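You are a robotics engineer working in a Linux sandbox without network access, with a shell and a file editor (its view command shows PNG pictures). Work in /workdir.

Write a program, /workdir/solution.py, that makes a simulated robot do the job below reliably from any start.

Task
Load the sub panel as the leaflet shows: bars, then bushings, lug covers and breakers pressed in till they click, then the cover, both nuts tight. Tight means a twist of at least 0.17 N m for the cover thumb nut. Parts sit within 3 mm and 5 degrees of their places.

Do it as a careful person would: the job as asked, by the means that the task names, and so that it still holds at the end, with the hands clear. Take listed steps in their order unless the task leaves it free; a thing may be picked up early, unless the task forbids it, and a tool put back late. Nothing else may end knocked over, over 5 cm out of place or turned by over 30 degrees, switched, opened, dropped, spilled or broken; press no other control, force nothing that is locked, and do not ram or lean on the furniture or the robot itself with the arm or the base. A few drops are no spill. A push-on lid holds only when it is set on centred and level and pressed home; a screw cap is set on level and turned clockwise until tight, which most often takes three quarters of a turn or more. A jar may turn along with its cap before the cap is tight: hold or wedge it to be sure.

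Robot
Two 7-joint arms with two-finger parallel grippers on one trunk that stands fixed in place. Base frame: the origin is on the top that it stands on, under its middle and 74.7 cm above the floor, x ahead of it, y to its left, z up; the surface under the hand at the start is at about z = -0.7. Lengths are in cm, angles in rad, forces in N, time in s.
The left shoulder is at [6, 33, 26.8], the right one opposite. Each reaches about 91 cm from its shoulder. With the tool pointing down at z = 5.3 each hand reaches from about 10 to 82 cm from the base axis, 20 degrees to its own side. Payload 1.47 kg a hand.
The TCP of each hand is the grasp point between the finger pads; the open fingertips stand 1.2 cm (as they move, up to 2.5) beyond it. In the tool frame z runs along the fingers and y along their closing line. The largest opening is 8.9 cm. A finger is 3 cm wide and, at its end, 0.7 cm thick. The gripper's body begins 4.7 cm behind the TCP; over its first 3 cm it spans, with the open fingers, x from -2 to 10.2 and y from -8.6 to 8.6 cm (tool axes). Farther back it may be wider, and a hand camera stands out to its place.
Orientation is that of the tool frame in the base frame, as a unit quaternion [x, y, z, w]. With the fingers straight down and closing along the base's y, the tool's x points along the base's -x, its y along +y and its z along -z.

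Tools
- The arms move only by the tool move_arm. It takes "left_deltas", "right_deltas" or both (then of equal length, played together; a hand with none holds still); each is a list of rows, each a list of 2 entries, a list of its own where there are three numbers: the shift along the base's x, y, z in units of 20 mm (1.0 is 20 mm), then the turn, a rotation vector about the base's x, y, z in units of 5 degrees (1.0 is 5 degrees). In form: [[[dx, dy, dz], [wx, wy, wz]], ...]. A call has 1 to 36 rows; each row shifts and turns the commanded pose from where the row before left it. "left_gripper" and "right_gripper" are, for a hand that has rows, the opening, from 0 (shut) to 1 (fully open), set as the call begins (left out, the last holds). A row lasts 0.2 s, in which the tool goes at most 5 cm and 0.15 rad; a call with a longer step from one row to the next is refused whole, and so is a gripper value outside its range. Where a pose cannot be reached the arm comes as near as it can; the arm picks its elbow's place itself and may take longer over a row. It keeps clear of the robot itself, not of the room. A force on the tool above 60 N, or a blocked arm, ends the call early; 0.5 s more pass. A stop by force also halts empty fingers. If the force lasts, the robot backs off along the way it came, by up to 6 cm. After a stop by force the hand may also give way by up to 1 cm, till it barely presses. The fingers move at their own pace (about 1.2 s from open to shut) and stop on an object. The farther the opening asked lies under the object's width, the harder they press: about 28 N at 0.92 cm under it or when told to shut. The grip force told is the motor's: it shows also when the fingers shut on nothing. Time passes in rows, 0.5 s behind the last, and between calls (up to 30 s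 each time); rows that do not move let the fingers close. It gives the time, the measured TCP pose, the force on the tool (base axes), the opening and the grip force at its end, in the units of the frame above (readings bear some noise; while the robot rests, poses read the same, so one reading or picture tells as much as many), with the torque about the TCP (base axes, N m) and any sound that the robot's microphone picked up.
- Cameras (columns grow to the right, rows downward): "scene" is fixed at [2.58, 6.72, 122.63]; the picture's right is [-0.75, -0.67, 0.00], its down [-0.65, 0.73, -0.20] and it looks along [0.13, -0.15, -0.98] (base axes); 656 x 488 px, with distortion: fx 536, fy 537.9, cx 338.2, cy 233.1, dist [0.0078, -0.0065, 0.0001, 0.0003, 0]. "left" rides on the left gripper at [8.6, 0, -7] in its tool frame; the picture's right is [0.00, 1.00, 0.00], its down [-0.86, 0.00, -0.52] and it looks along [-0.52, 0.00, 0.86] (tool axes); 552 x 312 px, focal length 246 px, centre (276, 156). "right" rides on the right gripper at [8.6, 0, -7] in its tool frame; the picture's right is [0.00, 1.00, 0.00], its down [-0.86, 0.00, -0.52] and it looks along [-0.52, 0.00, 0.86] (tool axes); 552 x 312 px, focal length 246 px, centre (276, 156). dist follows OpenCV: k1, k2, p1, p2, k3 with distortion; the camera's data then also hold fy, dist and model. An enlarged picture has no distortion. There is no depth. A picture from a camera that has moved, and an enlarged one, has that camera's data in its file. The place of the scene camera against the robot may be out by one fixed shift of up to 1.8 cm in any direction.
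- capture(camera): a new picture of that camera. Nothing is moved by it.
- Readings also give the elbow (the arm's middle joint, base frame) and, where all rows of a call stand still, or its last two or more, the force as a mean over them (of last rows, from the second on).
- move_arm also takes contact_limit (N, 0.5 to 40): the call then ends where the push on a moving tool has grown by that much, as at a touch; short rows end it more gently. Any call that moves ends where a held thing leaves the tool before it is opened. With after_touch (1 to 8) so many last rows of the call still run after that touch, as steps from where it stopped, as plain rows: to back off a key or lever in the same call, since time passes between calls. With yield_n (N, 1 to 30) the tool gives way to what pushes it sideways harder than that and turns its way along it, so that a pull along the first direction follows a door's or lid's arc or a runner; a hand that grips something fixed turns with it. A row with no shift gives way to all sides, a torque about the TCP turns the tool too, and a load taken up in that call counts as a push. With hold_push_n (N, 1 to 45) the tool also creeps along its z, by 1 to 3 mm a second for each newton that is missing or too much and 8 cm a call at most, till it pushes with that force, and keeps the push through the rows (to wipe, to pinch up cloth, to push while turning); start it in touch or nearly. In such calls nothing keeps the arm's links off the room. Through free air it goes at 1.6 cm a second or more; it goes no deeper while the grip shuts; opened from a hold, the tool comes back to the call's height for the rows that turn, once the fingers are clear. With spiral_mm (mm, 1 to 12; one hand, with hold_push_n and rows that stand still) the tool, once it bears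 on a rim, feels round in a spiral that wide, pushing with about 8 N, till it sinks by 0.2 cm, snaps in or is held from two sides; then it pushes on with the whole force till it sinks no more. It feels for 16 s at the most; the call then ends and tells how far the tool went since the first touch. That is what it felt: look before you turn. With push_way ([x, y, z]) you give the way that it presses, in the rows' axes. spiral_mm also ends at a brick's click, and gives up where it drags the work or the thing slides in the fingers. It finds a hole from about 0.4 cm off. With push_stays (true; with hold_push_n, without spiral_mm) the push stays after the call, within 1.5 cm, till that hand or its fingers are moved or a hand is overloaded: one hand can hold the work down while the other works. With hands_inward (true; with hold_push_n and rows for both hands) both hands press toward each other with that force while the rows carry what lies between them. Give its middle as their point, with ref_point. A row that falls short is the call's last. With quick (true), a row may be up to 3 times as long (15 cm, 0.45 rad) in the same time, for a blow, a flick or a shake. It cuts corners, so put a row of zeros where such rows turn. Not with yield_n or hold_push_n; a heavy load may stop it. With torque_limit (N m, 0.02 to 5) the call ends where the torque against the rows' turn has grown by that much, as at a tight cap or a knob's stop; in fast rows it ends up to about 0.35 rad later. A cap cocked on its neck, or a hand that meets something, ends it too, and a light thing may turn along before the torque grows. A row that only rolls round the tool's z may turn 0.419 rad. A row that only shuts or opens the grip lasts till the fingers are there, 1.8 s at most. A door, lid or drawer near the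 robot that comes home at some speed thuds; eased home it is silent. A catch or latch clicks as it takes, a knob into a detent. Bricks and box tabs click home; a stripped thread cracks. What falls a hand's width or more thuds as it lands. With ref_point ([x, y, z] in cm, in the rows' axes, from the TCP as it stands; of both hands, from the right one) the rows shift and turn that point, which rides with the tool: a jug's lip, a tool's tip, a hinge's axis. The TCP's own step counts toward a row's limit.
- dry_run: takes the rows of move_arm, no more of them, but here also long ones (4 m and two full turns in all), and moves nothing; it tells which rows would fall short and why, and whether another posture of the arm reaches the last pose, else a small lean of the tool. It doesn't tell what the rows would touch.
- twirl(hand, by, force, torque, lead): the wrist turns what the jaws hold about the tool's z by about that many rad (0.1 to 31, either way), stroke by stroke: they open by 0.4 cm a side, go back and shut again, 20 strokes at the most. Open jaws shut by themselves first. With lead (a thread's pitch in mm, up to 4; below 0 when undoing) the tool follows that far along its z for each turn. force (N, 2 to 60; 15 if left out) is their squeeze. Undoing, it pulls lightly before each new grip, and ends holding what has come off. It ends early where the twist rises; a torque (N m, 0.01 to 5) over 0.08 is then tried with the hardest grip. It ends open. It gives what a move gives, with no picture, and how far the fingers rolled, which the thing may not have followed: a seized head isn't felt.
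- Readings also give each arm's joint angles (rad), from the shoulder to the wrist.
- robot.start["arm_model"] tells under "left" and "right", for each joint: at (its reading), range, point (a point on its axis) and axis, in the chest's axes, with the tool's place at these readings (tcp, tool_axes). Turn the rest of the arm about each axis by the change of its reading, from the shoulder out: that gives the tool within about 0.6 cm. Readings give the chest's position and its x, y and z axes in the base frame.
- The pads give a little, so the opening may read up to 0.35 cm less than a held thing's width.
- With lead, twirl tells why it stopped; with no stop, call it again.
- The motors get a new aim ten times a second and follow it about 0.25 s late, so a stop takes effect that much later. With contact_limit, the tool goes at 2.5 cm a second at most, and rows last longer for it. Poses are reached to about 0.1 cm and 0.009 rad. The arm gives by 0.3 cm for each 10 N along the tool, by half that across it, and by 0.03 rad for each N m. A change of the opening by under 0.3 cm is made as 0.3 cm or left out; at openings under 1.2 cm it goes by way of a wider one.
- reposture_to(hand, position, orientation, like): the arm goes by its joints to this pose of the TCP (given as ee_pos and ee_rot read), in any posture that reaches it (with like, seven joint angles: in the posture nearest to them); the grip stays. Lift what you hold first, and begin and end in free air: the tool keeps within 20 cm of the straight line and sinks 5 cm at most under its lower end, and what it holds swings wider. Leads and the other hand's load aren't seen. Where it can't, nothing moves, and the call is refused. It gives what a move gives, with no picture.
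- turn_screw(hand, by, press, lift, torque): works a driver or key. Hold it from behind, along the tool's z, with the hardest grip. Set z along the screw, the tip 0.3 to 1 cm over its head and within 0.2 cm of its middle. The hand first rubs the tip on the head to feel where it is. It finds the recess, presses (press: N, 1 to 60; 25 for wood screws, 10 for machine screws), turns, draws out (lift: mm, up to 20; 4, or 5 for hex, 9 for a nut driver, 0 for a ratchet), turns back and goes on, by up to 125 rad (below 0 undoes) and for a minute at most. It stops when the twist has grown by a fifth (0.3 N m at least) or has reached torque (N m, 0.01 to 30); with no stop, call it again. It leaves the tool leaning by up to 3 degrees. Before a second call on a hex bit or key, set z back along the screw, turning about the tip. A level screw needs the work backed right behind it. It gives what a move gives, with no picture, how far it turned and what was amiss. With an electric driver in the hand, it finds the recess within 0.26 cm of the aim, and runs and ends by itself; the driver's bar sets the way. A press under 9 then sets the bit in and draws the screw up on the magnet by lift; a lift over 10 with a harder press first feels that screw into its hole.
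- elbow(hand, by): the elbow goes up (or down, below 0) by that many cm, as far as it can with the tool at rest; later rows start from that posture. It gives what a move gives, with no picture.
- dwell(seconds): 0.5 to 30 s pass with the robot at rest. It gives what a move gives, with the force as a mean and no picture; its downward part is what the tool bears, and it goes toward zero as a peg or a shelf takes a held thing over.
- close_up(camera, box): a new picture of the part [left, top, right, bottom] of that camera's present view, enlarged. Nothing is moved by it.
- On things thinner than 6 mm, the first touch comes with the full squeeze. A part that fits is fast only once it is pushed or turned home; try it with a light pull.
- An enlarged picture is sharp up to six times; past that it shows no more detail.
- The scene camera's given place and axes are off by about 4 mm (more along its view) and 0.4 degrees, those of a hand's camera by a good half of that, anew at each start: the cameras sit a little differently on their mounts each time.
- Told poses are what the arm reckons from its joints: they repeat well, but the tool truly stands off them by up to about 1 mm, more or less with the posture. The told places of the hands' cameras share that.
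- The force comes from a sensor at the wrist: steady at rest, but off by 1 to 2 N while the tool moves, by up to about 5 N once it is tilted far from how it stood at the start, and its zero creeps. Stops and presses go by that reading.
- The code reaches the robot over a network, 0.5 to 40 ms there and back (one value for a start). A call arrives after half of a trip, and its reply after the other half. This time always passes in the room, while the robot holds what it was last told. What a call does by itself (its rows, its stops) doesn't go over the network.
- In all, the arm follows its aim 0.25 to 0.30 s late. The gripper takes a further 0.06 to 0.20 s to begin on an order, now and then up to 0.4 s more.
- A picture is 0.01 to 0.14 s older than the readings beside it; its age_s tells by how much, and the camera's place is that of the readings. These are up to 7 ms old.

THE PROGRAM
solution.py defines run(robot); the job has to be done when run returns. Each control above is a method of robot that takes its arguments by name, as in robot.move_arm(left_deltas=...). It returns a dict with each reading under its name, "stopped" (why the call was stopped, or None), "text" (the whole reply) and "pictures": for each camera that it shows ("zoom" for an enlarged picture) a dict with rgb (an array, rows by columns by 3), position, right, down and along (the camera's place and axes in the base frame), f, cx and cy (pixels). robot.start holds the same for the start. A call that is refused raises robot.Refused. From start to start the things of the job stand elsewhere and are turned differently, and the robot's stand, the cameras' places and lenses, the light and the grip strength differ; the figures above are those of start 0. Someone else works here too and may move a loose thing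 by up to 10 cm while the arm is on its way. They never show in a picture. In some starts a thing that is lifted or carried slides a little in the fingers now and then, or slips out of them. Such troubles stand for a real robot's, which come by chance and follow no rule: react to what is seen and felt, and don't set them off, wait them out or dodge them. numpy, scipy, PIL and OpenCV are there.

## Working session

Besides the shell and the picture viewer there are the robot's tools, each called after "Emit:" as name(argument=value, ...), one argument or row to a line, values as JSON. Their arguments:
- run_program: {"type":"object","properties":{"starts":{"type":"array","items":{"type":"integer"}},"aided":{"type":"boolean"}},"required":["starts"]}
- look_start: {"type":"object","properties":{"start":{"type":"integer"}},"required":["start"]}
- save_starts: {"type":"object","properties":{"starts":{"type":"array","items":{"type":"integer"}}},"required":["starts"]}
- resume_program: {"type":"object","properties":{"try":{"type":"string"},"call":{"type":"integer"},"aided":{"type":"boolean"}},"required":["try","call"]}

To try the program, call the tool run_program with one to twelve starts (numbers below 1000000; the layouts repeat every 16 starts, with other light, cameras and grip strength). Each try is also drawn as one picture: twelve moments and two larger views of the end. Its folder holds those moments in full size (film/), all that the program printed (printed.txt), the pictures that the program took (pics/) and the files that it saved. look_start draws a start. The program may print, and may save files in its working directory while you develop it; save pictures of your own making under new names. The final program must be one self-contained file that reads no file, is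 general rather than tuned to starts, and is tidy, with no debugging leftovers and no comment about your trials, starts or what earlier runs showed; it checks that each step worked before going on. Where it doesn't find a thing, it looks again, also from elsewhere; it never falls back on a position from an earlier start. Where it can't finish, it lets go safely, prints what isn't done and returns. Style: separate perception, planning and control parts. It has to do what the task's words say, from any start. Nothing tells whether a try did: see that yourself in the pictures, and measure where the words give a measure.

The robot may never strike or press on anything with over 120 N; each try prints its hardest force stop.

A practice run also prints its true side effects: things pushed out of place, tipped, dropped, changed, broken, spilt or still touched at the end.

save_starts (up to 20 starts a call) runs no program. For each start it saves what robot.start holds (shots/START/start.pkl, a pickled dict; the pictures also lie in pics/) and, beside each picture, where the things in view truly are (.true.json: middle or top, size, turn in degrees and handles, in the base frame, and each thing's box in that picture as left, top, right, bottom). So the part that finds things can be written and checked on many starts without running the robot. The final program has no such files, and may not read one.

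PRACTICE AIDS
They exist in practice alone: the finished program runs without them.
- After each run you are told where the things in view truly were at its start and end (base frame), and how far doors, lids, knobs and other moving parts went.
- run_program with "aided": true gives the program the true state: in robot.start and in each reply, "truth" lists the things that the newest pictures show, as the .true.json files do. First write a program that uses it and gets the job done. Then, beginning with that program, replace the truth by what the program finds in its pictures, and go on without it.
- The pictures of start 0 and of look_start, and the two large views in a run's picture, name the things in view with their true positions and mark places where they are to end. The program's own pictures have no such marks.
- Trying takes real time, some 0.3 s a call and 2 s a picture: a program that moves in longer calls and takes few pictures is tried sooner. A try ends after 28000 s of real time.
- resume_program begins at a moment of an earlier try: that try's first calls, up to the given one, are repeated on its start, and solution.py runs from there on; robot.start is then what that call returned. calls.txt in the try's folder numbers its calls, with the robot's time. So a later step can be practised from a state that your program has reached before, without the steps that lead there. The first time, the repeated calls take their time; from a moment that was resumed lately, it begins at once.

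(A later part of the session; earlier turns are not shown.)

```bash
cd /workdir; cat src/e_grasp.py
```

```text
# =============================================================================
# Planning: grips, and moves of parts
# =============================================================================

RISE = 9.0      # a hand comes straight down on a part, and lifts it, by this much
UP = np.array([0.0, 0.0, 1.0])
STEEPEST = np.cos(np.radians(61))


@dataclass(frozen=True)
class Berth:
    """How much room is left round a grip, and how marginal a grip may be."""

    play: float     # how much wider than the part the fingers open
    margin: float   # how far they keep from all else
    fall: float     # how far above the table they may have to let go
    grips: int = 9  # how many grips from one direction are worth a try

    @property
    def headroom(self):
        """How far the fingers keep above the table."""
        return min(0.25, self.margin)


WIDE, USUAL, SNUG = Berth(1.0, 0.8, 0), Berth(1.0, 0.3, 0), Berth(0.4, 0.1, 0.7, 40)


@dataclass(frozen=True, eq=False)
class Grip:
    tool: np.ndarray    # in the part's frame
    width: float
    cost: float
    settle: float = 0.0  # how much farther the fingertips feel for the ground before they shut

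    def opening(self, berth):
        return round(min(OPEN, self.width + berth.play), 1)

    def lowest(self, poses):
        """The height of the gripper's lowest point, with the part at each of the poses."""
        return moved(poses @ self.tool, gripper_corners(self.width))[..., 2].min(-1)


@dataclass
class Reach:
    """A way for a hand to come down on a part that is, or is to be, at a pose."""

    cost: float
    pose: np.ndarray
    posture: np.ndarray     # with the tool raised
    opening: float
    stroke: int = 0         # degrees through which the hand has room to turn a nut there


@dataclass
class Move:
    """One hand takes a part and brings it to its seat, or to a better place on the table."""

    part: Part
    hand: object
    grip: Grip
    take: Reach
    leave: Reach
    seats: bool
    onward: float = 0.0     # the cost of the moves that have to follow

    @property
    def cost(self):
        way = length((self.take.posture - self.leave.posture) * SWEEP)
        return self.grip.cost + self.take.cost + self.leave.cost + way + self.onward


def by_cost(options):
    return sorted(options, key=lambda option: option.cost)


@lru_cache(maxsize=None)
def gripper_corners(width):
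    points = np.concatenate([gripper_points(width, 3.0), gripper_points(min(OPEN, width + 1), 3.0)])
    return points[ConvexHull(points).vertices]


def edge_grip(lean, roll, cost, settle=0.0):
    """A grip on the cover from the inner side of a knob to the edge beside it.

    The pads press at unequal heights, which makes up for the weight of the far side.
    """
    knob, edge = np.array([0, KNOB_Y - 1.08, 2.5]), np.array([0, 9.0, 0])
    _, across, up = turn("x", -lean)[:3, :3].T
    width = (edge - knob) @ across
    tips = knob + across * width / 2 - up * (2.15 - 0.7 * settle) / up[2]
    tool = shift(*tips) @ turn("x", 180 - lean) @ turn("z", roll) @ shift(z=-fingertip(width))
    return Grip(tool, round(width, 2), cost, settle)


@lru_cache(maxsize=None)
def seating_grips(kind):
    width = 2 * kind.faces[0].halves[0, 1]
    grips = [Grip(shift(x, y, z) @ turn("y", 180 + lean) @ turn("z", roll) @ shift(z=-fingertip(width)),
                  width, abs(x) + 1.5 * abs(y) + abs(lean) / 10)
             for x, y, z in kind.holds for lean in kind.leans
             for roll in ((0, 180) if kind.folds in (1, 2) else (0,))]
    if kind is COVER:
        grips += [edge_grip(lean, roll, cost, settle) for roll in (0, 180)
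                  for lean, cost, settle in ((11, 0, 0), (7, 3, 0), (4, 10, 0.6))]
    return grips


def fingertip_grip(lean, x, y):
    """The shut fingertips set down on the origin, or a little beside it."""
    tool = turn("x", 180 + lean) @ shift(x, y - 0.6 * np.sign(lean), -fingertip(0))
    return Grip(tool, 0, abs(lean) / 8 + abs(x) + abs(y))


PRESSING = [fingertip_grip(lean, 0, 0) for lean in (0, -8, 8, -15, 15)]
DRAGGING = [fingertip_grip(0, x, y) for x in (0, -0.5, 0.5, -1, 1, -1.4, 1.4) for y in (0, -0.5, 0.5)]


def face_grips(kind, face, facing, step):
    """Grips on a face from one direction that give the pads enough to hold."""
    frame, half, is_round = next(face.solids())
    width, spans = 2 * half[1], (0.4 if is_round else half[0], half[2])
    x, z = (a.ravel() for a in np.meshgrid(*[stations(h + 0.1, 0.15) for h in spans]))
    patch = moved(inverse(facing), np.stack([x, 0 * x, z], 1))
    for aside in spread(6.299, step):
        under = patch[np.abs(patch[:, 0] - aside) < 1.5]
        for depth in (0.7, 0.85, 1.0, 1.2, 1.45, 1.8, 2.3, 3.0) if len(under) else ():
            tip = under[:, 2].min() + depth
            held = under[under[:, 2] < tip]
            area = 4 * np.prod(spans) * len(held) / len(patch)
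            lever = length((moved(frame @ facing, held).mean(0) - kind.middle[:3, 3]) @ frame[:3, [0, 2]])
            if area > 0.35 + 0.15 * lever and depth < np.ptp(under[:, 2]) + 0.8:
                cost = (3 + 0.8 * lever) / min(area, 5) + 0.1 * abs(aside - held[:, 0].mean())
                yield Grip(frame @ facing @ shift(aside, 0, tip - fingertip(width)), width, cost)


@lru_cache(maxsize=None)
def carrying_grips(kind):
    """For each way of turning the tool against the part, its grips, the firmest first."""
    if kind is COVER:
        return [[grip] for grip in seating_grips(kind)]
    fineness = 1 + (kind.folds not in (1, 2))
    ways = [by_cost(face_grips(kind, face, turn("y", pitch), 0.7 / fineness))
            for face in kind.faces for pitch in np.arange(0, 360, 15 / fineness)]
    return [[replace(grip, tool=grip.tool @ turn("z", roll)) for grip in grips]
            for grips in ways if grips for roll in (0, 180)]


def points_down(tools, slant=0.6):
    """Whether each tool points down enough, with its closing line level enough."""
    return (tools[..., 2, 2] < -STEEPEST) & (np.abs(tools[..., 2, 1]) < slant)


def spares_part(kind, grip, pose):
    """Whether the fingers come down clear of the part, and shut on nothing but the face to hold."""
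    tool, shape = pose @ grip.tool, kind.shape.at(pose)
    descent = np.array([backed_off(tool, height) for height in np.arange(0, 6, 0.5)])
    return (shape.distance(moved(tool, fingers_shape(grip.width + 0.4).skin(0.4)), 1).min() > 0.15
            and shape.distance(moved(descent, fingers_shape(grip.width + 1.0).skin(0.6)), 1).min() > 0.3)


def backed_off(tools, height):
    """The tool poses raised by a height, in such a way that a part stays between the pads.

    Beside a column, whose foot bulges, the tool goes along its own axis.
    """
    tools, ways = tools.copy(), UP - tools[..., :3, 1] * tools[..., 2:3, 1]
    ways = np.where(COLUMNS.distance(tools[..., None, :3, 3]) < 8, -tools[..., :3, 2], ways)
    tools[..., :3, 3] += height * ways / ways[..., 2:]
    return tools


def cargo_points(opening, load=Shape()):
    """Points all over a hand and what it holds, in the tool's frame."""
    points = gripper_points(round(opening, 1))[::3]
    return np.concatenate([points, load.skin(1.5)]) if len(load.poses) else points


def with_strokes(reaches):
    """Those of the reaches, 10 degrees apart, about which the hand can turn to and fro."""
    for stroke, reach in itertools.product((90, 60, 30), reaches):
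        steps = (stroke + 10) // 20
        beside = sum(abs(heading(inverse(reach.pose) @ r.pose)) < 10 * steps + 5 for r in reaches)
        if beside > 2 * steps and abs(reach.posture[6]) < 2.7 - np.radians(stroke) / 2:
            yield replace(reach, stroke=stroke, cost=reach.cost + (90 - stroke) / 5)


class Planner:
    """Chooses hands, grips and postures; the idle arm is taken to be parked."""

    def __init__(self, hands, scene):
        self.hands, self.scene = hands, scene
        self.spurned = []   # poses of the tool at which something went wrong
        self.slippery = []  # grips with which the present part was lost

    def space(self, hand, but=None, in_transit=False):
        """In transit the other arm is where it is, and the table may bear things not yet seen."""
        other = next(h for h in self.hands if h is not hand)
        posture = other.posture if in_transit else PARKED
        return Space(hand.chain, self.scene.room(but, 4.5 * in_transit),
                     other.chain.balls(posture[None])[0], other.chain.radii)

    def viewpoint(self, hand, eye, target):
        """A posture from which the hand's camera looks at the target, or None."""
        space = self.space(hand)
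        for _, _, track in space.tracks(looking(eye, target)[:, None], hand.posture):
            if abs(track[0, 0]) < 2.4 and space.clearance(track, cargo_points(OPEN))[0] > 2.5:
                return track[0]
        return None

    def elbow_room(self, part, tools, opening, margin):
        """How far the gripper stays from all but the part, at each of the tool poses."""
        place = tools[:, :3, 3].mean(0)
        near = (self.scene.obstacles(part) + KEEP_OUT).near(place, 22)
        if not self.scene.is_over_panel(place):
            near += box(15.25, 8.75, (FLOOR, RIM)).at(self.scene.panel)
        room = near.distance(moved(tools, cargo_points(opening)), 1.5).min(1)
        for height, spacing in ((0, 0.35 if margin < 0.3 else 0.7), (2.5, 0.8), (5, 0.8)):
            clear = room > margin
            if clear.any():
                points = moved(backed_off(tools[clear], height), gripper_points(opening, spacing))
                room[clear] = np.minimum(room[clear], near.distance(points, 1.5).min(1))
        return room

    def reaches(self, hand, part, grip, poses, berth):
        """The hand's best way to each of the part's poses that it can reach with the grip."""
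        tools, opening = poses @ grip.tool, grip.opening(berth)
        usable = np.flatnonzero(points_down(tools) & (length(tools[:, :3, 3] - hand.chain.shoulder) < 88))
        if len(usable):
            ground = self.scene.ground(part.kind, poses[0])
            usable = usable[grip.lowest(poses[usable]) > ground + berth.headroom]
        if len(usable):
            room = self.elbow_room(part, tools[usable], opening, berth.margin)
            usable, room = usable[room > berth.margin], room[room > berth.margin]
        if not len(usable):
            return []
        paths = np.stack([backed_off(tools[usable], h) for h in (RISE, RISE / 2, 0)], 1)
        best = {}
        for cost, k, track in self.space(hand, part).tracks(paths):
            failures = sum(length(gap(tool, paths[k, -1]) * (1, 1, 1, 4, 4, 4)) < 1.5
                           for tool in self.spurned)
            if k not in best and failures < 2:
                cost += 2 / (room[k] + 0.15) + 5 * (abs(paths[k, -1, 2, 1]) + failures)
                cost += 2 * sum(other.width == grip.width for other in self.slippery)
                best[k] = Reach(cost, poses[usable[k]], track[0], opening)
        return by_cost(best.values())

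    def way_out(self, part, grip):
        """The shortest clear shift along the table after which the panel does not overhang the part."""
        overhang = box(15.75, 9.25, (-1, RIM)).at(self.scene.panel)
        near = self.scene.things(part).near(part.middle, 25)
        body = part.shape.skin(0.5)
        if overhang.distance(body).min() > 0 or part.middle[2] > self.scene.table + FLOOR:
            return np.zeros(3)
        load = np.concatenate([body, moved(part.pose @ grip.tool, gripper_points(grip.width))])
        room = min(0.2, near.distance(load).min() - 0.05)
        ways = np.array([turn("z", a)[:3, 0] for a in range(0, 360, 10)]) @ self.scene.panel[:3, :3].T
        for far in np.arange(0.4, 8, 0.4):
            ways = ways[near.distance(load + far * ways[:, None], 1).min(1, initial=1) > room]
            out = overhang.distance(body + far * ways[:, None]).min(1, initial=1)
            if (out > 0).any():
                return far * ways[np.argmax(out)]
        return np.zeros(3)

    def placings(self, part, seat):
        """For each hand and grip, the best way into the seat that leaves it in the camera's sight."""
        goals = self.scene.panel @ raised(seat.pose, seat.proud) @ part.kind.spins
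        case, found = CASE.at(self.scene.panel), []
        for hand, grip in itertools.product(self.hands, seating_grips(part.kind)):
            in_sight = [not case.hides((goal @ grip.tool @ CAMERA)[:3, 3], goal[None, :3, 3] + 0.5 * UP)[0]
                        for goal in goals]
            leaves = self.reaches(hand, part, grip, goals[in_sight], USUAL if seat.thread else SNUG)
            if seat.thread:
                leaves = by_cost(with_strokes(leaves))
            found += [(hand, grip, leave) for leave in leaves[:1]]
        return found

    def free_spots(self, part, hands):
        """Open places on the table that the hands all reach, the handiest first."""
        scene = self.scene
        x, y = np.meshgrid(np.arange(12, 66, 2.0), np.arange(-70, 71, 2.0))
        spots = np.stack([x.ravel(), y.ravel(), np.full(x.size, scene.table)], 1)
        near = scene.obstacles(part) + COLUMNS + BULK.at(scene.panel)
        size = length(part.kind.corners[:, :2]).max()
        room, headroom = (near.distance(spots + (0, 0, z), 25) for z in (1, 10))
        stretch = np.max([np.abs(length((spots - h.chain.shoulder)[:, :2]) - 42) for h in hands], 0)
        cost = (0.6 * np.maximum(0, size + 7 - room) + 0.3 * np.maximum(0, 12 - headroom)
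                + 0.3 * np.maximum(0, stretch - 12) + 0.02 * length(spots - part.middle)
                + 0.03 * length(spots - scene.panel[:3, 3]))
        cost[(room < size + 1.5) | (stretch > 28) | (scene.top.distance(spots) > -12)] = np.inf
        for _ in range(8):
            if np.isfinite(cost.min()):
                spot = spots[np.argmin(cost)]
                cost[length(spots - spot) < 7] = np.inf
                yield shift(*spot)

    def takings(self, hand, part, pose, lying, berth):
        """Grips with which the hand can lift the part from a pose, and put it down as it is to lie."""
        poses, ground = pose @ part.kind.spins, self.scene.ground(part.kind, pose)
        space, found = self.space(hand, part), []
        for grips in carrying_grips(part.kind):
            tool = grips[0].tool
            usable = poses[points_down(poses @ tool) & points_down(lying @ tool, 0.1)]
            if len(usable) and space.tracks((usable[::len(usable) // 9 + 1] @ tool)[:, None]):
                grips = [g for g in grips if g.lowest(lying) > 0.3 - berth.fall
                         and g.lowest(usable).max() > ground + berth.headroom]
                options = ((grip, take) for grip in grips[:3] + grips[3::len(grips) // berth.grips + 1]
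                           for take in self.reaches(hand, part, grip, usable, berth)[:1]
                           if spares_part(part.kind, grip, take.pose))
                found += itertools.islice(options, 1)
        return sorted(found, key=lambda f: f[0].cost + f[1].cost)[:4]

    def stagings(self, hand, part, pose, lying, partners, berth):
        """Moves of the part from a pose to open places that the partners reach too, best first."""
        takings = self.takings(hand, part, pose, lying, berth)
        for spot in self.free_spots(part, {hand, *partners}) if takings else ():
            goals, moves = np.array([spot @ turn("z", a) @ lying for a in range(0, 360, 30)]), []
            for grip, take in takings:
                fall = np.clip(0.6 - grip.lowest(lying), 0, berth.fall)
                moves += [Move(part, hand, grip, take, leave, False)
                          for leave in self.reaches(hand, part, grip, raised(goals, fall), WIDE)]
            while moves:
                best = by_cost(moves)[0]
                yield best
                moves = [m for m in moves if length(gap(best.leave.pose, m.leave.pose)[3:]) > 1.2]

    def with_onward_costs(self, moves, placings, stops):
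        """Those of the moves from which the seat can be reached with so many more stops."""
        for move in moves:
            pose = self.scene.settled(move.part.kind, move.leave.pose)
            for onward in by_cost(self.first_moves(move.part, pose, placings, stops))[:1]:
                yield replace(move, onward=onward.cost)

    def first_moves(self, part, pose, placings, stops, berth=USUAL):
        """The first moves on ways from a pose to the seat, with so many stops on the table."""
        kind, seaters = part.kind, {hand for hand, _, _ in placings}
        if not stops:
            return [Move(part, hand, grip, take, leave, True) for hand, grip, leave in placings
                    if pose[2, 2] > 0.8
                    for take in self.reaches(hand, part, grip, pose @ kind.spins, berth)[:1]]
        for attitude in sorted(kind.attitudes, key=lambda a: (-round(a[2, 2]), -a[2, :3] @ pose[2, :3])):
            if attitude[2, 2] < max(pose[2, 2], 2 - stops) - 0.6:
                break
            moves = []
            for hand in self.hands:
                options = self.stagings(hand, part, pose, kind.lying(attitude),
                                        () if hand in seaters or stops > 1 else seaters, berth)
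                options = itertools.islice(options, 24 if stops == 1 else 8)
                useful = options if stops > 2 else self.with_onward_costs(options, placings, stops - 1)
                moves += itertools.islice(useful, 3)
            if moves:
                return moves
        return []

    def touches(self, part, grips):
        """Moves that set a hand's shut fingertips on top of the part, the best first."""
        top = shift(*part.middle[:2], moved(part.pose, part.kind.corners)[:, 2].max())
        poses = np.array([top @ turn("z", heading(self.scene.panel) + a) for a in range(0, 360, 10)])
        moves = []
        for hand, grip in itertools.product(self.hands, grips):
            for reach in self.reaches(hand, part, grip, poses, SNUG):
                tool = inverse(part.pose) @ reach.pose @ grip.tool
                take = replace(reach, pose=part.pose)
                moves.append(Move(part, hand, replace(grip, tool=tool), take, take, False))
        return sorted(moves, key=lambda m: m.cost + length(m.take.posture - m.hand.posture))

    def drags(self, part):
        """Moves that draw the part by its top out of a tight place, toward the open."""
        near = (self.scene.obstacles(part) + COLUMNS).near(part.middle, 25)
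        ways = np.array([far * turn("z", a)[:3, 0] for a in range(0, 360, 5) for far in (1.2, 2.5, 5)])
        openness = near.distance(part.middle + ways + 2 * UP) - near.distance(part.middle + 2 * UP)
        touches, body = self.touches(part, DRAGGING), part.shape.skin(0.5)
        for way in ways[np.argsort(-openness)[:np.sum(openness > 0.2)]]:
            path = np.array([shift(*way * share) for share in np.linspace(0, 1, 11)])
            for move in touches[:12] if near.distance(moved(path, body), 1).min() > -0.3 else ():
                if len(self.reaches(move.hand, part, move.grip, path @ part.pose, SNUG)) == len(path):
                    yield replace(move, leave=replace(move.take, pose=path[-1] @ part.pose))

    def move(self, parts, seat, stops=0):
        """The next move toward the seat, for whichever of the parts gets there most easily.

        The part is to make at least so many stops on the table.
        """
        placings = self.placings(parts[0], seat)
        if not placings:
            raise Stuck(f"no hand reaches the seat of the {seat.kind.name}")
        for berth, count in itertools.product((USUAL, SNUG), range(stops, 4)):
            moves = [m for p in parts for m in self.first_moves(p, p.pose, placings, count, berth)]
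            if moves:
                return by_cost(moves)[0]
        for move in itertools.chain(*map(self.drags, parts)):
            return move
        raise Stuck(f"no hand can get hold of the {seat.kind.name}")

    def hemmed_in(self, part):
        """Whether the part will be hard to get hold of once the cover is on."""
        cover = COVER.shape.at(raised(self.scene.panel, RIM))
        later = Planner(self.hands, replace(self.scene, fixtures=self.scene.fixtures + cover))
        return cover.distance(part.middle, 20) < 16 and not any(
            later.takings(hand, part, part.pose, part.kind.lying(SAME), USUAL) for hand in self.hands)
```

```bash
cd /workdir; cat src/f_control.py src/g_skills.py
```

```text
# =============================================================================
# Control: the hands and their cameras
# =============================================================================

GIVE = np.array([0.017, 0.017, 0.033])  # how far the arm yields, in cm to the newton
THREAD_PITCH = 0.1
TIGHT = 0.24    # N m, with a margin over the 0.17 that is asked for


class Rig:
    """The link to the robot, with its newest readings."""

    def __init__(self, robot):
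        self.robot, self.reading, self.clicks = robot, robot.start, 0
        self.hands = {name: Hand(self, name) for name in ("left", "right")}

    def call(self, tool, **arguments):
        try:
            reply = getattr(self.robot, tool)(**arguments)
        except self.robot.Refused as refusal:
            raise Refusal(f"{tool} was refused: {refusal}") from None
        if "left_ee_pos" in reply:
            self.reading = reply
        self.clicks += any(line.startswith("heard") and ("snap" in line or "click" in line)
                           for line in reply["text"].splitlines())
        if "left the tool" in (reply.get("stopped") or ""):
            raise Lost("the part slipped out of the fingers")
        return reply

    def other(self, hand):
        return next(h for h in self.hands.values() if h is not hand)


class Hand:
    """One arm with its gripper and camera."""

    def __init__(self, rig, name):
        self.rig, self.name = rig, name
        self.chain = Chain(rig.reading, name)
        self.lens = Lens()

    def read(self, what):
        return np.array(self.rig.reading[f"{self.name}_{what}"], float)

    @property
    def pose(self):
        pose = shift(*self.read("ee_pos"))
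        pose[:3, :3] = Rotation.from_quat(self.read("ee_rot")).as_matrix()
        return pose

    @property
    def posture(self):
        return self.read("joint angles")

    @property
    def opening(self):
        return float(self.read("opening"))

    @property
    def height(self):
        return self.read("ee_pos")[2]

    @property
    def force(self):
        return self.read("wrist_force")

    @property
    def holding(self):
        return self.read("grip_force") > 8 and self.opening > 0.4

    def play(self, steps, opening=None, **options):
        """Run rows given as shifts in cm and rotation vectors in rad."""
        rows = [[(step[:3] / 2).tolist(), (np.degrees(step[3:]) / 5).tolist()] for step in steps]
        options[f"{self.name}_deltas"] = rows
        if opening is not None:
            options[f"{self.name}_gripper"] = float(np.clip(opening / OPEN, 0, 1))
        return self.rig.call("move_arm", **options)

    def advance(self, goal, pace, **options):
        """Go straight to a pose, at most pace cm a row; tell why it stopped short, if it did."""
        step = gap(self.pose, goal)
        count = int(max(length(step[:3]) / pace, length(step[3:]) / 0.14)) + 1
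        for first in range(0, count, 36):
            stopped = self.play([step / count] * min(36, count - first), **options)["stopped"]
            if stopped:
                return stopped
        return None

    def glide(self, goal, pace=2.0):
        """Go straight to a pose through free air."""
        stopped = self.advance(goal, pace)
        if stopped:
            raise Trouble(f"the {self.name} arm was stopped: {stopped}")

    def align(self, goal):
        """Go to a pose, and make up for what the arm stays off it."""
        for _ in range(3):
            if length(gap(self.pose, goal)[:2]) > 0.03 or abs(gap(self.pose, goal)[2]) > 0.1:
                self.advance(goal, 0.3, contact_limit=8.0)

    def feel(self, goal, limit=6.0, pace=0.15):
        """Go slowly toward a pose till something is in the way; tell how far short it ended."""
        self.advance(goal, pace, contact_limit=limit)
        return self.height - goal[2, 3]

    def bear(self, push, idle):
        """One step toward pushing straight down with a force, and giving way sideways.

        Idle is the force reading in free air. Tells the load that the tool then bears.
        """
        steps = np.zeros((3, 6))
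        steps[0, :3] = (self.force - idle - (0, 0, push)) * GIVE
        self.play(steps)
        return self.force - idle

    def sink(self, goal, idle):
        """Bear down lightly while the tool gets nearer to a pose; tell how far short it stays."""
        heights = [np.inf, np.inf, self.height]
        while heights[-3] - heights[-1] > 0.04 and heights[-1] > goal[2, 3]:
            self.bear(4.0, idle)
            heights.append(self.height)
        return heights[-1] - goal[2, 3]

    def spiral(self):
        self.play(np.zeros((6, 6)), hold_push_n=8, spiral_mm=3, push_way=[0, 0, -1])

    def find_way_in(self, goal, lead):
        """Lower the tool lightly toward a pose, and feel round about it till the part goes in.

        Gives the force reading of the free tool.
        """
        for along in (0, -0.12, 0.12):
            aim = shift(*goal[:2, 0] * along) @ goal
            self.align(raised(aim, lead + 0.3))
            idle = self.force
            self.feel(raised(aim, -0.2), 3.0, 0.06)
            if self.sink(goal, idle) > lead / 2:
                self.spiral()
            if self.sink(goal, idle) < lead / 2 and length(gap(self.pose, goal)[:2]) < 0.55:
                return idle
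            self.relax(idle)
            self.glide(raised(self.pose, goal[2, 3] + lead + 0.6 - self.height))
        raise Trouble("the part does not go into its seat")

    def press(self, lowest, idle):
        """Push down harder and harder while the tool is above a height; tell whether something clicked."""
        clicks, load = self.rig.clicks, 0.0
        for _ in range(20):
            if self.rig.clicks == clicks and load < 49 and self.height > lowest:
                load = self.bear(min(load + 8, 53), idle)[2]
        return self.rig.clicks > clicks

    def screw_down(self, goal, thread, width, degrees):
        """Turn a nut down its stud, stroke by stroke; tell whether it got tight at its place.

        On its way back the hand gives way to the side push that it felt during the stroke.
        """
        start = raised(goal, thread) @ turn("z", -degrees / 2)
        stroke = np.array([0, 0, -THREAD_PITCH, 0, 0, -2 * np.pi]) * degrees / 360
        self.set_opening(width + 1.0)
        back = gap(self.pose, start)
        for count in range(15 * 360 // degrees):
            self.play([back / 12] * 12)
            idle = self.force
            self.set_opening(width - 1.2)
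            if not self.holding:
                return False
            gripped, descent = self.force, count * THREAD_PITCH * degrees / 360
            stroke[2] *= descent < thread
            stopped = self.play([stroke / 6] * 6, torque_limit=TIGHT / 2)["stopped"]
            if stopped and self.tighten():
                return descent > thread / 2
            push = (gripped + self.force) / 2 - idle
            self.set_opening(width + 1.0)
            back = gap(self.pose, raised(start, -min(descent, thread)))
            if not stopped:
                back[:2], back[3:] = (push * GIVE / 2)[:2], -stroke[3:]
        return False

    def tighten(self):
        """Twist the gripped nut; tell whether it twice stood up to the full torque."""
        tries = (self.rig.call("twirl", hand=self.name, by=0.6, lead=10 * THREAD_PITCH, torque=TIGHT)
                 for _ in range(2))
        return all("rose to the torque" in (reply["stopped"] or "") for reply in tries)

    def relax(self, idle):
        for _ in range(5):
            if length(self.force - idle) > 2.5:
                self.bear(0, idle)

    def set_opening(self, opening):
        return self.play([np.zeros(6)], opening)

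    def swing(self, end, start=None):
        """Go by the joints to a posture, in stretches short enough to foresee."""
        start = self.posture if start is None else start
        pose = self.chain.tool(end[None])[0]
        stretch = np.abs((end - start) * SWEEP).max()
        if stretch < 1.0:
            try:
                stopped = self.rig.call(
                    "reposture_to", hand=self.name, position=pose[:3, 3].tolist(), like=end.tolist(),
                    orientation=Rotation.from_matrix(pose[:3, :3]).as_quat().tolist())["stopped"]
                if stopped:
                    raise Trouble(f"the {self.name} arm was stopped: {stopped}")
                return
            except Refusal:
                if stretch < 0.15:
                    return self.glide(pose)
        self.swing((start + end) / 2, start)
        self.swing(end, (start + end) / 2)

    def picture(self, window=None):
        """A picture of the whole view, or of a window (left, top, right, bottom) of it."""
        if window is None:
            shot = self.rig.call("capture", camera=self.name)["pictures"][self.name]
        else:
            reply = self.rig.call("close_up", camera=self.name, box=[float(w) for w in window])
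            shot = reply["pictures"]["zoom"]
        return View(shot, self.lens, self.pose, self.opening, self.posture)

    def tiles(self):
        """Four enlarged pictures that make up the whole view."""
        return [self.picture((x, y, x + 276, y + 156)) for y in (0, 156) for x in (0, 276)]

    def focus(self, shape, margin):
        """An enlarged picture of a shape, with a margin in cm round it."""
        local = moved(inverse(self.pose @ CAMERA), shape.skin(1.0))
        pixels = (276, 156) + 246 * local[:, :2] / np.maximum(local[:, 2:], 2)
        border = 246 * margin / max(2, local[:, 2].mean())
        low, high = (np.clip(p, 0, (552, 312)) for p in (pixels.min(0) - border, pixels.max(0) + border))
        size = np.array([552, 312]) * max(1 / 6, *((high - low) / (552, 312)))
        corner = np.clip((low + high - size) / 2, 0, (552, 312) - size)
        return self.picture((*corner, *(corner + size)))


# =============================================================================
# Control: skills
# =============================================================================

class Skills:
    """Carries out what the planner chose, and checks it by sight and touch.

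    Throughout, held is the pose of the gripped part in the tool's frame.
    """

    def __init__(self, rig, planner, scene):
        self.rig, self.planner, self.scene = rig, planner, scene

    def travel(self, hand, posture, part=None, held=None):
        """Bring an arm to a posture by a clear way."""
        load = Shape() if held is None else part.kind.shape.at(held)
        space = self.planner.space(hand, part, in_transit=True)
        for stop in space.route(hand.posture, posture, cargo_points(hand.opening, load)):
            hand.swing(stop)

    def park(self, hand):
        if np.abs(hand.posture - PARKED).max() > 0.1:
            self.travel(hand, PARKED)

    def go(self, hand, posture):
        """Bring an empty hand to a posture, with the other arm out of its way."""
        self.park(self.rig.other(hand))
        self.travel(hand, posture)

    def look_from(self, hand, posture, subject=None):
        """One enlarged view of a subject, or else views of all that shows from a posture."""
        self.go(hand, posture)
        if hand.opening < OPEN - 0.1:
            hand.set_opening(OPEN)
        return hand.tiles() if subject is None else [hand.focus(subject, 0.5)]

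    def look_around(self, hand, stations, subject=None):
        """Views from each (eye, target) station that the hand's camera can be brought to."""
        views = []
        for eye, target in stations:
            posture = self.planner.viewpoint(hand, eye, target)
            if posture is not None:
                with suppress(NoWay):
                    views += self.look_from(hand, posture, subject)
        return views

    def approach(self, move, short=0.0):
        """Bring the fingers down to the part by sight, or to a height short of it."""
        hand, part, pose, kind = move.hand, move.part, move.take.pose, move.part.kind
        blockers = self.scene.around(part)
        views = [hand.focus(kind.shape.at(pose), 2.0)]
        self.scene.correct(part, *recognise(kind, pose, views[0], blockers))
        if part.kind is not kind or length(gap(pose, part.pose) * (1, 1, 1, 5, 5, 5)) > 1.2:
            raise Trouble(f"the {kind.name} lies otherwise than was thought")
        for start, end in ((RISE, RISE / 2), (RISE / 2, short)):
            tool = part.pose @ move.grip.tool
            hand.glide(backed_off(tool, start))
            hand.feel(backed_off(tool, end), pace=0.4)
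            if length(gap(hand.pose, backed_off(tool, end)) * (1, 1, 1, 5, 5, 5)) > 0.45:
                self.planner.spurned.append(tool)
                raise Lost(f"the fingers did not get to the {kind.name}")
            views.append(hand.focus(part.shape, 1.0))
            part.pose = pinpoint(kind, part.pose, views, blockers)
        hand.align(backed_off(part.pose @ move.grip.tool, short))

    def hover(self, move):
        """Bring the empty hand over the part, ready to come down on it."""
        move.hand.set_opening(move.take.opening if move.grip.width else 0)
        try:
            self.go(move.hand, move.take.posture)
        except NoWay:
            self.planner.spurned.append(move.take.pose @ move.grip.tool)
            raise

    def pick(self, move):
        """Grip and lift the part; give how it is held."""
        hand, grip, part = move.hand, move.grip, move.part
        self.hover(move)
        try:
            self.approach(move)
            if grip.settle:
                hand.feel(raised(hand.pose, -grip.settle), 4.0)
            hand.set_opening(grip.width - 1.2)
            view = hand.focus(part.shape, 1.0)
            held = inverse(hand.pose) @ pinpoint(part.kind, part.pose, [view], self.scene.around(part))
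            if abs(hand.opening - grip.width + 0.1) > 0.35 or not self.lift(move):
                self.planner.spurned.append(part.pose @ grip.tool)
                raise Lost(f"the {part.kind.name} could not be lifted")
        except Trouble:
            self.let_go(hand, move.take)
            raise
        self.withdraw(hand, move.take)
        return twist(gap(SAME, held @ grip.tool) * (1, 0, 1, 0, 1, 0)) @ inverse(grip.tool)

    def lift(self, move):
        """Draw the gripped part out from under the panel if need be; tell whether it then came up."""
        hand, way = move.hand, self.planner.way_out(move.part, move.grip)
        if way.any():
            hand.feel(shift(*way) @ hand.pose, 12.0, 0.3)
            move.take.pose = shift(*way) @ move.take.pose
        return hand.feel(backed_off(hand.pose, 2.0), 16.0, 0.3) > -1.0

    def withdraw(self, hand, reach):
        """Back the hand off to the height from which it came down."""
        height = hand.chain.tool(reach.posture[None])[0, 2, 3] - hand.height
        if height > 0.5:
            hand.glide(backed_off(hand.pose, height))

    def let_go(self, hand, reach):
        hand.set_opening(max(reach.opening, hand.opening + 0.4 * hand.holding))
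        self.withdraw(hand, reach)

    def set_down(self, move, held, reach):
        """Lower the part till it stands on the table, and let go of it."""
        hand, part, tool = move.hand, move.part, reach.pose @ inverse(held)
        self.travel(hand, reach.posture, part, held)
        hand.glide(backed_off(tool, RISE))
        short = hand.feel(backed_off(tool, 1.5), 5.0, 0.4) + 1.5
        if short < 1.8:
            short = hand.feel(backed_off(tool, -0.5), 4.0) - 0.5
        if short > 1.2 and reach is not move.take:
            self.scene.strays += box(2, 2, (0, 2.5)).at(shift(*tool[:2, 3], self.scene.table))
            raise Trouble(f"the {part.kind.name} met something above the table")
        part.pose = reach.pose if reach is move.take else self.scene.settled(part.kind, reach.pose)
        self.let_go(hand, reach)

    def measure(self, hand, part, held, goal):
        """How the part is held and where its seat is, seen from one posture."""
        scene, shape, pose = self.scene, part.kind.shape, hand.pose @ held
        view = hand.focus(shape.at(pose), 1.0)
        pose, support = find_in_hand(part.kind, pose, view, scene.things(part).near(pose[:3, 3], 20))
        if not hand.holding:
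            raise Lost(f"the {part.kind.name} is no longer in the fingers")
        if support < 0.3:
            raise Trouble(f"the {part.kind.name} does not show in the fingers as it should")
        view = hand.focus(shape.at(goal), 5.0)
        panel, support = fit(scene.loaded_panel(), scene.panel, [view], (0.2, 0.2, 0.2, 0, 0, 0),
                             shape.at(pose).grown(0.15), 0.3, 0.25)
        if support > 0.3:
            goal = panel @ inverse(scene.panel) @ goal
        return inverse(hand.pose) @ pose, goal

    def present(self, move, held, seat):
        """Bring the part just over its seat, and measure there."""
        hand, part, seen = move.hand, move.part, held
        place = raised(move.leave.pose, -seat.proud)
        beside = shift(*self.scene.panel[:3, 0] * seat.aside) @ place
        self.travel(hand, move.leave.posture, part, held)
        hand.glide(raised(beside, RISE) @ inverse(held))
        for height in (2.3, 1.0) if part.kind is COVER else (1.0,):
            if hand.feel(raised(beside, seat.lead + height) @ inverse(seen), 6.0, 0.4) > 0.5:
                raise Trouble(f"the {part.kind.name} met something above its seat")
            seen, goal = self.measure(hand, part, seen, place)
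        slip = np.abs(gap(held @ move.grip.tool, seen @ move.grip.tool))
        if slip[0] > 0.5 or slip[4] > 0.12:
            raise Trouble(f"the {part.kind.name} has moved in the fingers")
        return seen, goal

    def insert(self, move, held, seat):
        """Set the held part into its seat, press or screw it home, and let go of it."""
        hand, part, clicks = move.hand, move.part, self.rig.clicks
        seen, goal = self.present(move, held, seat)
        tool = goal @ inverse(seen)
        idle = hand.find_way_in(raised(tool, seat.thread), seat.lead - seat.thread)
        home = (not seat.clicks or self.rig.clicks > clicks
                or hand.press((goal @ move.grip.tool)[2, 3] - 0.3, idle))
        hand.relax(idle)
        if not home and not seat.proud:
            raise Trouble(f"the {part.kind.name} does not click in")
        part.pose = goal
        if seat.thread:
            home = hand.screw_down(goal @ move.grip.tool, seat.thread, move.grip.width,
                                   move.leave.stroke)
        self.let_go(hand, move.leave)
        if not home and seat.proud:
            hand, home = self.press_home(part)
        self.inspect(hand, part)
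        if not home:
            raise Trouble(f"the {part.kind.name} is not home")
        part.seated = True

    def press_home(self, part):
        """Press on a part in its seat; give the hand that did, and whether the part clicked."""
        clicks, moves = self.rig.clicks, self.planner.touches(part, PRESSING)
        if not moves:
            raise Trouble(f"no hand can press on the {part.kind.name}")
        hand, tool = moves[0].hand, part.pose @ moves[0].grip.tool
        self.hover(moves[0])
        try:
            hand.glide(backed_off(tool, RISE - 1))
            hand.feel(backed_off(tool, 1.0), pace=0.4)
            idle = hand.force
            if hand.feel(backed_off(tool, -0.4), 4.0) > 1.2:
                raise Lost(f"the fingertips met something above the {part.kind.name}")
            home = self.rig.clicks > clicks or hand.press(hand.height - 0.8, idle)
            hand.relax(idle)
        finally:
            self.withdraw(hand, moves[0].take)
        return hand, home

    def drag(self, move):
        """Set the shut fingertips flat on the part, and draw it along the table."""
        hand, part, step = move.hand, move.part, gap(move.take.pose, move.leave.pose)
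        self.hover(move)
        try:
            self.approach(move, 0.7)
            idle = hand.force
            hand.feel(raised(hand.pose, -1.2), 3.0, 0.06)
            for _ in range(4):
                hand.bear(4.0, idle)
                hand.play([step / 20] * 5, contact_limit=12.0)
            part.pose = nudged(part.pose, step)
        finally:
            self.withdraw(hand, move.take)

    def inspect(self, hand, part):
        """Make sure by sight that the part has stayed in its seat."""
        view = hand.focus(part.shape, 1.5)
        if not shows_at(part.kind, part.pose, view, self.scene.around(part)):
            raise Lost(f"the {part.kind.name} does not show in its seat")

    def perform(self, move, seat):
        """Make one move; if it fails with the part still in the fingers, put the part back."""
        if not move.grip.width:
            return self.drag(move)
        held = self.pick(move)
        try:
            if move.seats:
                self.insert(move, held, seat)
            else:
                self.set_down(move, held, move.leave)
        except Trouble:
            if move.hand.holding:
                self.planner.spurned.append(move.leave.pose @ move.grip.tool)
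            self.withdraw(move.hand, move.leave)
            if move.hand.holding:
                self.set_down(move, held, move.take)
            raise
```

```bash
cd /workdir; cat src/h_job.py; cat dev/harness.py; cat dev/lib.py; cat dev/t_att.py; cat dev/t_plan.py
```

```text
# =============================================================================
# The job
# =============================================================================

# Places over its own half of the table from which each hand overlooks it.
LOOKOUTS = ((16, 62), (48, 60), (52, 30), (20, 16))
WORK_AREA = box((-8, 72), 85, 500)
TRIES = 14


class Job:
    def __init__(self, robot):
        self.rig = Rig(robot)
        self.hands = list(self.rig.hands.values())
        self.scene = Scene()
        self.planner = Planner(self.hands, self.scene)
        self.skills = Skills(self.rig, self.planner, self.scene)

    def overlook(self, height=47):
        """Views of the whole table."""
        views = []
        for hand in self.hands[::-1]:
            side = hand.chain.side
            views += self.skills.look_around(
                hand, [((x, y * side, height), (0.7 * x + 9.6, 0.9 * y * side, 0))
                       for x, y in (*LOOKOUTS, (34 - 14 * side, 0))])
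            hand.lens.learn_colours(views)
        return views

    def locate_panel(self):
        """Find the panel and true the cameras on it; give all the views taken."""
        scene = self.scene
        for height in (47, 42, 51):
            try:
                views = self.overlook(height)
                panel = find_panel(TableMap(views, scene.table, box((-8, 60), 60, 500), 0.5))
                eyes = moved(panel, np.array([(-18, 0, 0), (0, 10, 0), (18, 0, 0), (0, -10, 0)]))
                stations = [self.skills.look_around(hand, [(eye + (height - 9) * UP, panel[:3, 3] + 4 * UP)])
                            for hand in self.hands for eye in eyes]
                scene.panel = calibrate(panel, [station for station in stations if station])
                scene.table = scene.panel[2, 3]
                return sum(stations, views)
            except Trouble as trouble:
                print(f"Looking again: {trouble}.")
        raise Stuck("the panel was not found")

    def survey(self):
        """Find all that is on the table; till then, keep high above it."""
        scene = self.scene
        scene.strays = box((-10, 90), 120, (-5, 11)) + box((49, 90), 120, (0, 28))
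        views = self.locate_panel()
        chart = TableMap(views, scene.table, box((-12, 90), 110, 500), 0.5)
        scene.top = chart.table_top()
        scene.fixtures, scene.strays = find_leaflet(chart, scene.footprints()), Shape()
        scene.review(views, WORK_AREA)
        self.search_strays()

    def views_of(self, subject, height, aside):
        """Enlarged views of a box from all four sides, as far as the hands get there."""
        target, views = subject.poses[0, :3, 3], []
        for x, y in ((-1, 0), (0, 1), (1, 0), (0, -1)):
            eye = target + height * UP + subject.poses[0, :3, :2] @ np.multiply(aside, (x, y))
            hands = sorted(self.hands, key=lambda hand: -length(hand.posture - PARKED))
            tries = (self.skills.look_around(hand, [(eye, target)], subject) for hand in hands)
            views += next(filter(None, tries), [])
        return views

    def search(self, place):
        """Look from several sides at what lies round a place."""
        target, views = np.append(place[:2], self.scene.table), []
        stations = [(target + (x, y, 32), target + (y / 3, x / 3, 0)) for x, y in ((-12, 0), (0, 12), (12, 0), (0, -12))]
        for hand in sorted(self.hands, key=lambda h: abs(length((target - h.chain.shoulder)[:2]) - 35)):
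            if len(views) < 12:
                views += self.skills.look_around(hand, stations)
        if views:
            self.scene.review(views, cylinder(*place[:2], 46, (-500, 500)))

    def search_strays(self):
        for patch in self.scene.strays.poses[:8]:
            if self.scene.missing():
                self.search(patch[:3, 3])

    def find(self, kind):
        """The loose parts of a kind. If none is known, look at unknown things, then all over."""
        for height in (None, 42, 51):
            if not self.scene.loose(kind):
                if height:
                    self.scene.review(self.overlook(height), WORK_AREA)
                self.search_strays()
        if not self.scene.loose(kind):
            raise Stuck(f"the {kind.name} was not found")
        return self.scene.loose(kind)

    def next_move(self, seat):
        """Plan a move toward the seat; if there seems to be none, look again first."""
        parts = self.find(seat.kind)
        try:
            return self.planner.move(parts, seat)
        except Stuck:
            self.search(parts[0].middle)
            parts, self.scene.strays = self.find(seat.kind), Shape()
            return self.planner.move(parts, seat)

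    def attempt(self, move, seat):
        """Make a move; if the part gets lost over it, look for it."""
        try:
            self.skills.perform(move, seat)
        except Lost as trouble:
            print(f"Looking again: {trouble}.")
            self.planner.slippery.append(move.grip)
            self.scene.parts.remove(move.part)
            self.search(move.hand.pose[:3, 3])
        except Trouble as trouble:
            print(f"Trying again: {trouble}.")

    def free_nuts(self):
        """Bring the nuts into the open that the cover would hem in."""
        seat = next(seat for seat in SEATS if seat.kind is NUT)
        with suppress(Stuck):
            for _ in range(TRIES // 2):
                parts = [part for part in self.scene.loose(NUT) if self.planner.hemmed_in(part)]
                if not parts:
                    return
                self.attempt(self.planner.move(parts, seat, stops=1), seat)

    def install(self, seat):
        """Bring a part to its seat, by way of other places on the table where it has to."""
        if seat.kind is COVER:
            self.free_nuts()
        self.planner.slippery.clear()
        for _ in range(TRIES):
            move = self.next_move(seat)
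            self.attempt(move, seat)
            if move.part.seated:
                return
        raise Stuck(f"the {seat.kind.name} could not be seated")

    def stand_back(self):
        """Leave both hands empty and clear of the work."""
        for hand in self.hands:
            try:
                if hand.holding:
                    hand.feel(raised(hand.pose, self.scene.table - hand.height), 4.0, 0.3)
                    hand.set_opening(hand.opening + 0.6)
                    hand.glide(backed_off(hand.pose, RISE))
                self.skills.park(hand)
            except Trouble as trouble:
                print(f"The {hand.name} arm stays where it is: {trouble}.")


def run(robot):
    job, to_do = Job(robot), list(SEATS)
    try:
        job.survey()
        while to_do:
            job.install(to_do[0])
            to_do.pop(0)
        print("The panel is loaded and both nuts are tight.")
    except Trouble as trouble:
        print(f"Stopped, because {trouble}. Not fitted: {', '.join(s.kind.name for s in to_do)}.")
    job.stand_back()
# ---- dev harness
import pickle, time, os, re
np.set_printoptions(precision=2,suppress=True,linewidth=170)
K={s.kind.name:s.kind for s in SEATS}
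SHOTS=[]; CALLS=[0]; VERBOSE=[False]; LOGF=[]
_vinit=View.__init__
def _rec(self,shot,lens,tool,opening,posture=None):
    _vinit(self,shot,lens,tool,opening,posture); self.number=len(SHOTS)
    SHOTS.append(dict(shot=dict(shot),fix=lens.fix,table=lens.table,grey=lens.grey,tool=tool,opening=opening,call=CALLS[0]))
View.__init__=_rec
_call=Rig.call
def _logged(self,tool,**a):
    try: r=_call(self,tool,**a)
    except Trouble as e:
        CALLS[0]+=1; LOGF.append('%d %s %s\n   %s'%(CALLS[0],tool,{k:v for k,v in a.items() if 'deltas' not in k},self.reading.get('text','')+'\nstopped RAISED '+str(e))); raise
    CALLS[0]+=1
    LOGF.append('%d %s %s\n   %s'%(CALLS[0],tool,{k:v for k,v in a.items() if 'deltas' not in k},r['text']))
    return r
Rig.call=_logged
def p6(T): return np.r_[T[:3,3],np.degrees(Rotation.from_matrix(T[:3,:3]).as_rotvec())]
def state(job):
    S=job.scene
    return dict(start={k:v for k,v in START[0].items() if k!='pictures'},lens={h.name:vars(h.lens) for h in job.hands},table=S.table,top=vars(S.top),panel=S.panel,
      fixtures=vars(S.fixtures),strays=vars(S.strays),rest=vars(S.rest),parts=[(p.kind.name,p.pose,p.seated) for p in S.parts],call=CALLS[0])
def checkpoint(job,name):
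    pickle.dump(state(job),open('ck_%s.pkl'%name,'wb')); print('checkpoint',name,'call',CALLS[0],'t %.0f'%job.rig.reading['time'])
START=[None]
def begin(robot,ck=None):
    if ck is None:
        START[0]=robot.start; return Job(robot)
    d=pickle.load(open(ck,'rb')); now=robot.start; START[0]=d['start']
    class Proxy:
        start=d['start']
        def __getattr__(s,n): return getattr(robot,n)
    job=Job(Proxy()); CALLS[0]=d['call']
    job.rig.reading=now if 'left_ee_pos' in now else robot.dwell(seconds=0.5)
    for h in job.hands: vars(h.lens).update(d['lens'][h.name])
    S=job.scene; S.table,S.top,S.panel=d['table'],Shape(**d['top']),d['panel']
    S.fixtures=Shape(**d['fixtures']); S.strays=Shape(**d['strays']); S.rest=Shape(**d.get('rest',{})); S.parts[:]=[Part(K[n],T,s) for n,T,s in d['parts']]
    return job
def finish(first=0):
    pickle.dump(SHOTS[first:],open('shots.pkl','wb')); open('log.txt','w').write('\n'.join(LOGF))
def brief(job,hand,tag=''):
    r=job.rig.reading; t=r['text']
    print(tag,'F',np.array(r[hand.name+'_wrist_force']),'open',r[hand.name+'_opening'],'stop:',r['stopped'],'| sound:',r.get('sound'))
import sys,glob,pickle,time,json
sys.path.insert(0,'/workdir'); sys.path.insert(0,'/workdir/dev')
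for _f in sorted(glob.glob('/workdir/src/[a-z]*.py')):
    exec(compile(open(_f).read(),_f,'exec'),globals())
from mont import mont
np.set_printoptions(precision=3,suppress=True,linewidth=170)
def load(f): return pickle.load(open(f,'rb'))
def tool_of(st,h):
    T=shift(*st[h+'_ee_pos']); T[:3,:3]=Rotation.from_quat(st[h+'_ee_rot']).as_matrix(); return T
def views_of(L,fixes):
    out=[]
    for p in L:
        h=p['cam']; v=View(p,fixes[h],tool_of(p['st'],h),p['st'][h+'_opening']); v.tag=p.get('tag'); v.hand=h; v.st=p['st']; out.append(v)
    return out
def overlay(v,items,blockers=Shape(),s=2,spacing=0.25,crop=None):
    im=cv2.resize(v.rgb,None,fx=s,fy=s,interpolation=cv2.INTER_CUBIC)
    for shape,pose in items:
        p,t=visible_edges(v,shape,pose,blockers,spacing)
        if not len(p): continue
        uv,n=edge_normals(v,moved(pose,p),t@pose[:3,:3].T)
        m,c=nearest_edges(v,uv,n,2)
        for q,mm,cc in zip(uv,m,c):
            x,y=((q+0.5)*s-0.5).round().astype(int)
            cv2.circle(im,(int(x),int(y)),1,(0,255,0) if abs(mm)<1 and cc>0.5 else (255,0,255),-1)
    return im
def p6(T): return np.r_[T[:3,3],np.degrees(Rotation.from_matrix(T[:3,:3]).as_rotvec())]

def survey(s):
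    fx={'left':Lens(),'right':Lens()}
    V=views_of(load(f'/workdir/data/survey{s}.pkl'),fx)
    for l in fx.values(): l.learn_colours([v for v in V if v.tag=='survey'])
    tr={(t['name'],tuple(t['centre'])):t for v in V for t in v.st.get('truth',[])}
    return V,fx,list(tr.values())
def shots(run):
    out=[]; import re
    hands={int(a):b for a,b in re.findall(r"\n(\d+) (?:close_up|capture) \{'camera': '(\w+)'",'\n'+open(glob.glob(f'/workdir/runs/{run}*/log.txt')[0]).read())}
    for d in load(glob.glob(f'/workdir/runs/{run}*/shots.pkl')[0]):
        l=Lens(); l.fix,l.table,l.grey=d['fix'],d['table'],d['grey']; v=View(d['shot'],l,d['tool'],d['opening']); v.call=d['call']; v.opening=d['opening']; v.hand=hands.get(d['call']); v.truth=d.get('truth',[]); v.d=d; v.number=len(out); out.append(v)
    return out
K={s.kind.name:s.kind for s in SEATS}
def scene_ck(f):
    d=load(f); S=Scene(d['table'],Shape(**d['top']),d['panel'],Shape(**d['fixtures']),Shape(**d.get('rest',{})),Shape(**d['strays']),[Part(K[n],T,s) for n,T,s in d['parts']]); return S
def rect(v,pose,z,xr,yr,ppc=60):
    x,y=np.meshgrid(np.arange(*xr,1/ppc),np.arange(yr[1],yr[0],-1/ppc))
    return sample(v.rgb,v.project(moved(pose,np.stack([x,y,0*x+z],-1).reshape(-1,3))).reshape(*x.shape,2))
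def planner_ck(run,n):
    f=sorted(glob.glob(f"/workdir/runs/{run}*/[cr][kv]_{n}.pkl"))[0]; S=scene_ck(f)
    class R: start=load(f)['start']
    rig=Rig(R); return S,rig,Planner(list(rig.hands.values()),S)
def reading_at(run,n,rig):
    import re
    t=open(glob.glob(f'/workdir/runs/{run}*/log.txt')[0]).read(); r=dict(rig.reading)
    for blk in re.split(r'\n(?=\d+ [a-z_]+ \{)',t):
        if int(blk.split()[0])<=n:
            for k,v in re.findall(r'\n((?:left|right)_[a-z_ ]+): ([\[\d].*)',blk): r[k]=json.loads(v)
    rig.reading=r
from t_plan import *
def trial(s,name,att,xy,yaw,S=None):
    S=scene_of(s); rig=Rig(R); pl=Planner(list(rig.hands.values()),S); k=K[name]
    seat=next(x for x in SEATS if x.kind is k)
    for x in SEATS[:SEATS.index(seat)]:
        p=S.loose(x.kind)[0]; p.pose=S.panel@x.pose; p.seated=True
    part=S.loose(k)[0]; xy=part.middle[:2] if xy is None else xy
    part.pose=shift(*xy,S.table)@turn('z',yaw)@k.lying(att); txt=''; t0=time.time()
    try:
        for i in range(6):
            m=pl.move([part],seat); tilt=np.degrees(np.arccos(-(m.take.pose@m.grip.tool)[2,2].clip(-1,1)))
            txt+=' %s(w%.1ft%.0f)%s'%(m.hand.name[0].upper(),m.grip.width,tilt,'SEAT' if m.seats else ''.join('%.0f'%(x+0.) for x in m.leave.pose[2,:3].round()+0.))
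            part.pose=S.settled(k,m.leave.pose)
            if m.seats: break
    except Trouble as e: txt+=' !!'+str(e)[:14]
    print(name,att[2,:3].round(1)+0.,'t%.0f'%(time.time()-t0),txt,flush=True)
if __name__=='__main__':
    for name in sys.argv[2:]:
        for att in K[name].attitudes: trial(int(sys.argv[1]),name,att,None,20)
from lib import *
cal=load('/workdir/data/cal.pkl')
NAME={'neutral bar':'silver neutral bar','ground bar':'copper ground bar','60 A breaker':'black double breaker','30 A breaker':'gray double breaker','20 A breaker':'gray single breaker','15 A breaker':'black single breaker','GFI breaker':'white single breaker','bushing':'black cable bushing','lug cover':'yellow lug cover','thumb nut':'cover thumb nut','cover':'gray panel cover'}
K={s.kind.name:s.kind for s in SEATS}
st0=load('/workdir/shots/0/start.pkl')
class R: start=st0
def scene_of(s):
    sc=load(f'/workdir/data/scene{s}.pkl'); P=sc['P']
    L=load(f'/workdir/data/survey{s}.pkl')
    tr=list({(t['name'],tuple(t['centre'])):t for p in L for t in p['st'].get('truth',[])}.values())
    S=Scene(P[2,3],box((-8,76),(P[1,3]-75,P[1,3]+75),500),P,LEAFLET.at(sc['L']))
    for t in tr:
        if t['name'] not in NAME.values(): continue
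        k=K[[n for n in NAME if NAME[n]==t['name']][0]]
        c=[T for n,T in sc['parts'] if n==k.name and length((T@k.middle)[:2,3]-t['centre'][:2])<1.5]
        if c and (t['tilt']==90 or k is COVER): T=c[0]
        else: T=shift(*t['centre'][:2],P[2,3])@turn('z',heading(c[0]) if c else t['yaw'])@k.lying(ON_SIDE if t['tilt']==90 else SAME)
        S.parts.append(Part(k,T))
        if k is COVER: S.rest=box(14,7.5,(-3,-0.1)).at(T)
    return S
if __name__=='__main__':
  for s in map(int,sys.argv[1:]):
    S=scene_of(s); rig=Rig(R); pl=Planner(list(rig.hands.values()),S); out=[]; t0=time.time()
    for seat in SEATS:
        c=S.loose(seat.kind)
        if not c: out.append('?'); continue
        part=c[0]; txt=seat.kind.name[:3].replace(' ','')+':'
        try:
            for i in range(4 if seat.kind is COVER else 0):
                ps=[p for p in S.loose(NUT) if pl.hemmed_in(p)]
                if not ps: break
                m=pl.move(ps,SEATS[-2],1); txt+='<nut %s w%.0f %.0f to %s>'%(m.hand.name[0],m.grip.width,m.cost-m.onward,m.leave.pose[:2,3].round(1)); m.part.pose=S.settled(NUT,m.leave.pose)
            for i in range(4):
                m=pl.move(c,seat); part=m.part; tilt=np.degrees(np.arccos(-(m.take.pose@m.grip.tool)[2,2].clip(-1,1)))
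                txt+='%s%s%.0f '%(m.hand.name[0].upper(),'' if m.seats and part.kind is not COVER else '(w%.0ft%.0f)'%(m.grip.width,tilt),m.cost-m.onward)
                part.pose=S.settled(part.kind,m.leave.pose)
                if m.seats: break
        except Trouble as e: txt+='!!'+str(e)[:14]
        part.pose=S.panel@seat.pose; part.seated=True; out.append(txt.strip())
    print(s,'y%.0f'%S.panel[1,3],'t%.0f'%(time.time()-t0),'|'.join(out),flush=True)
```

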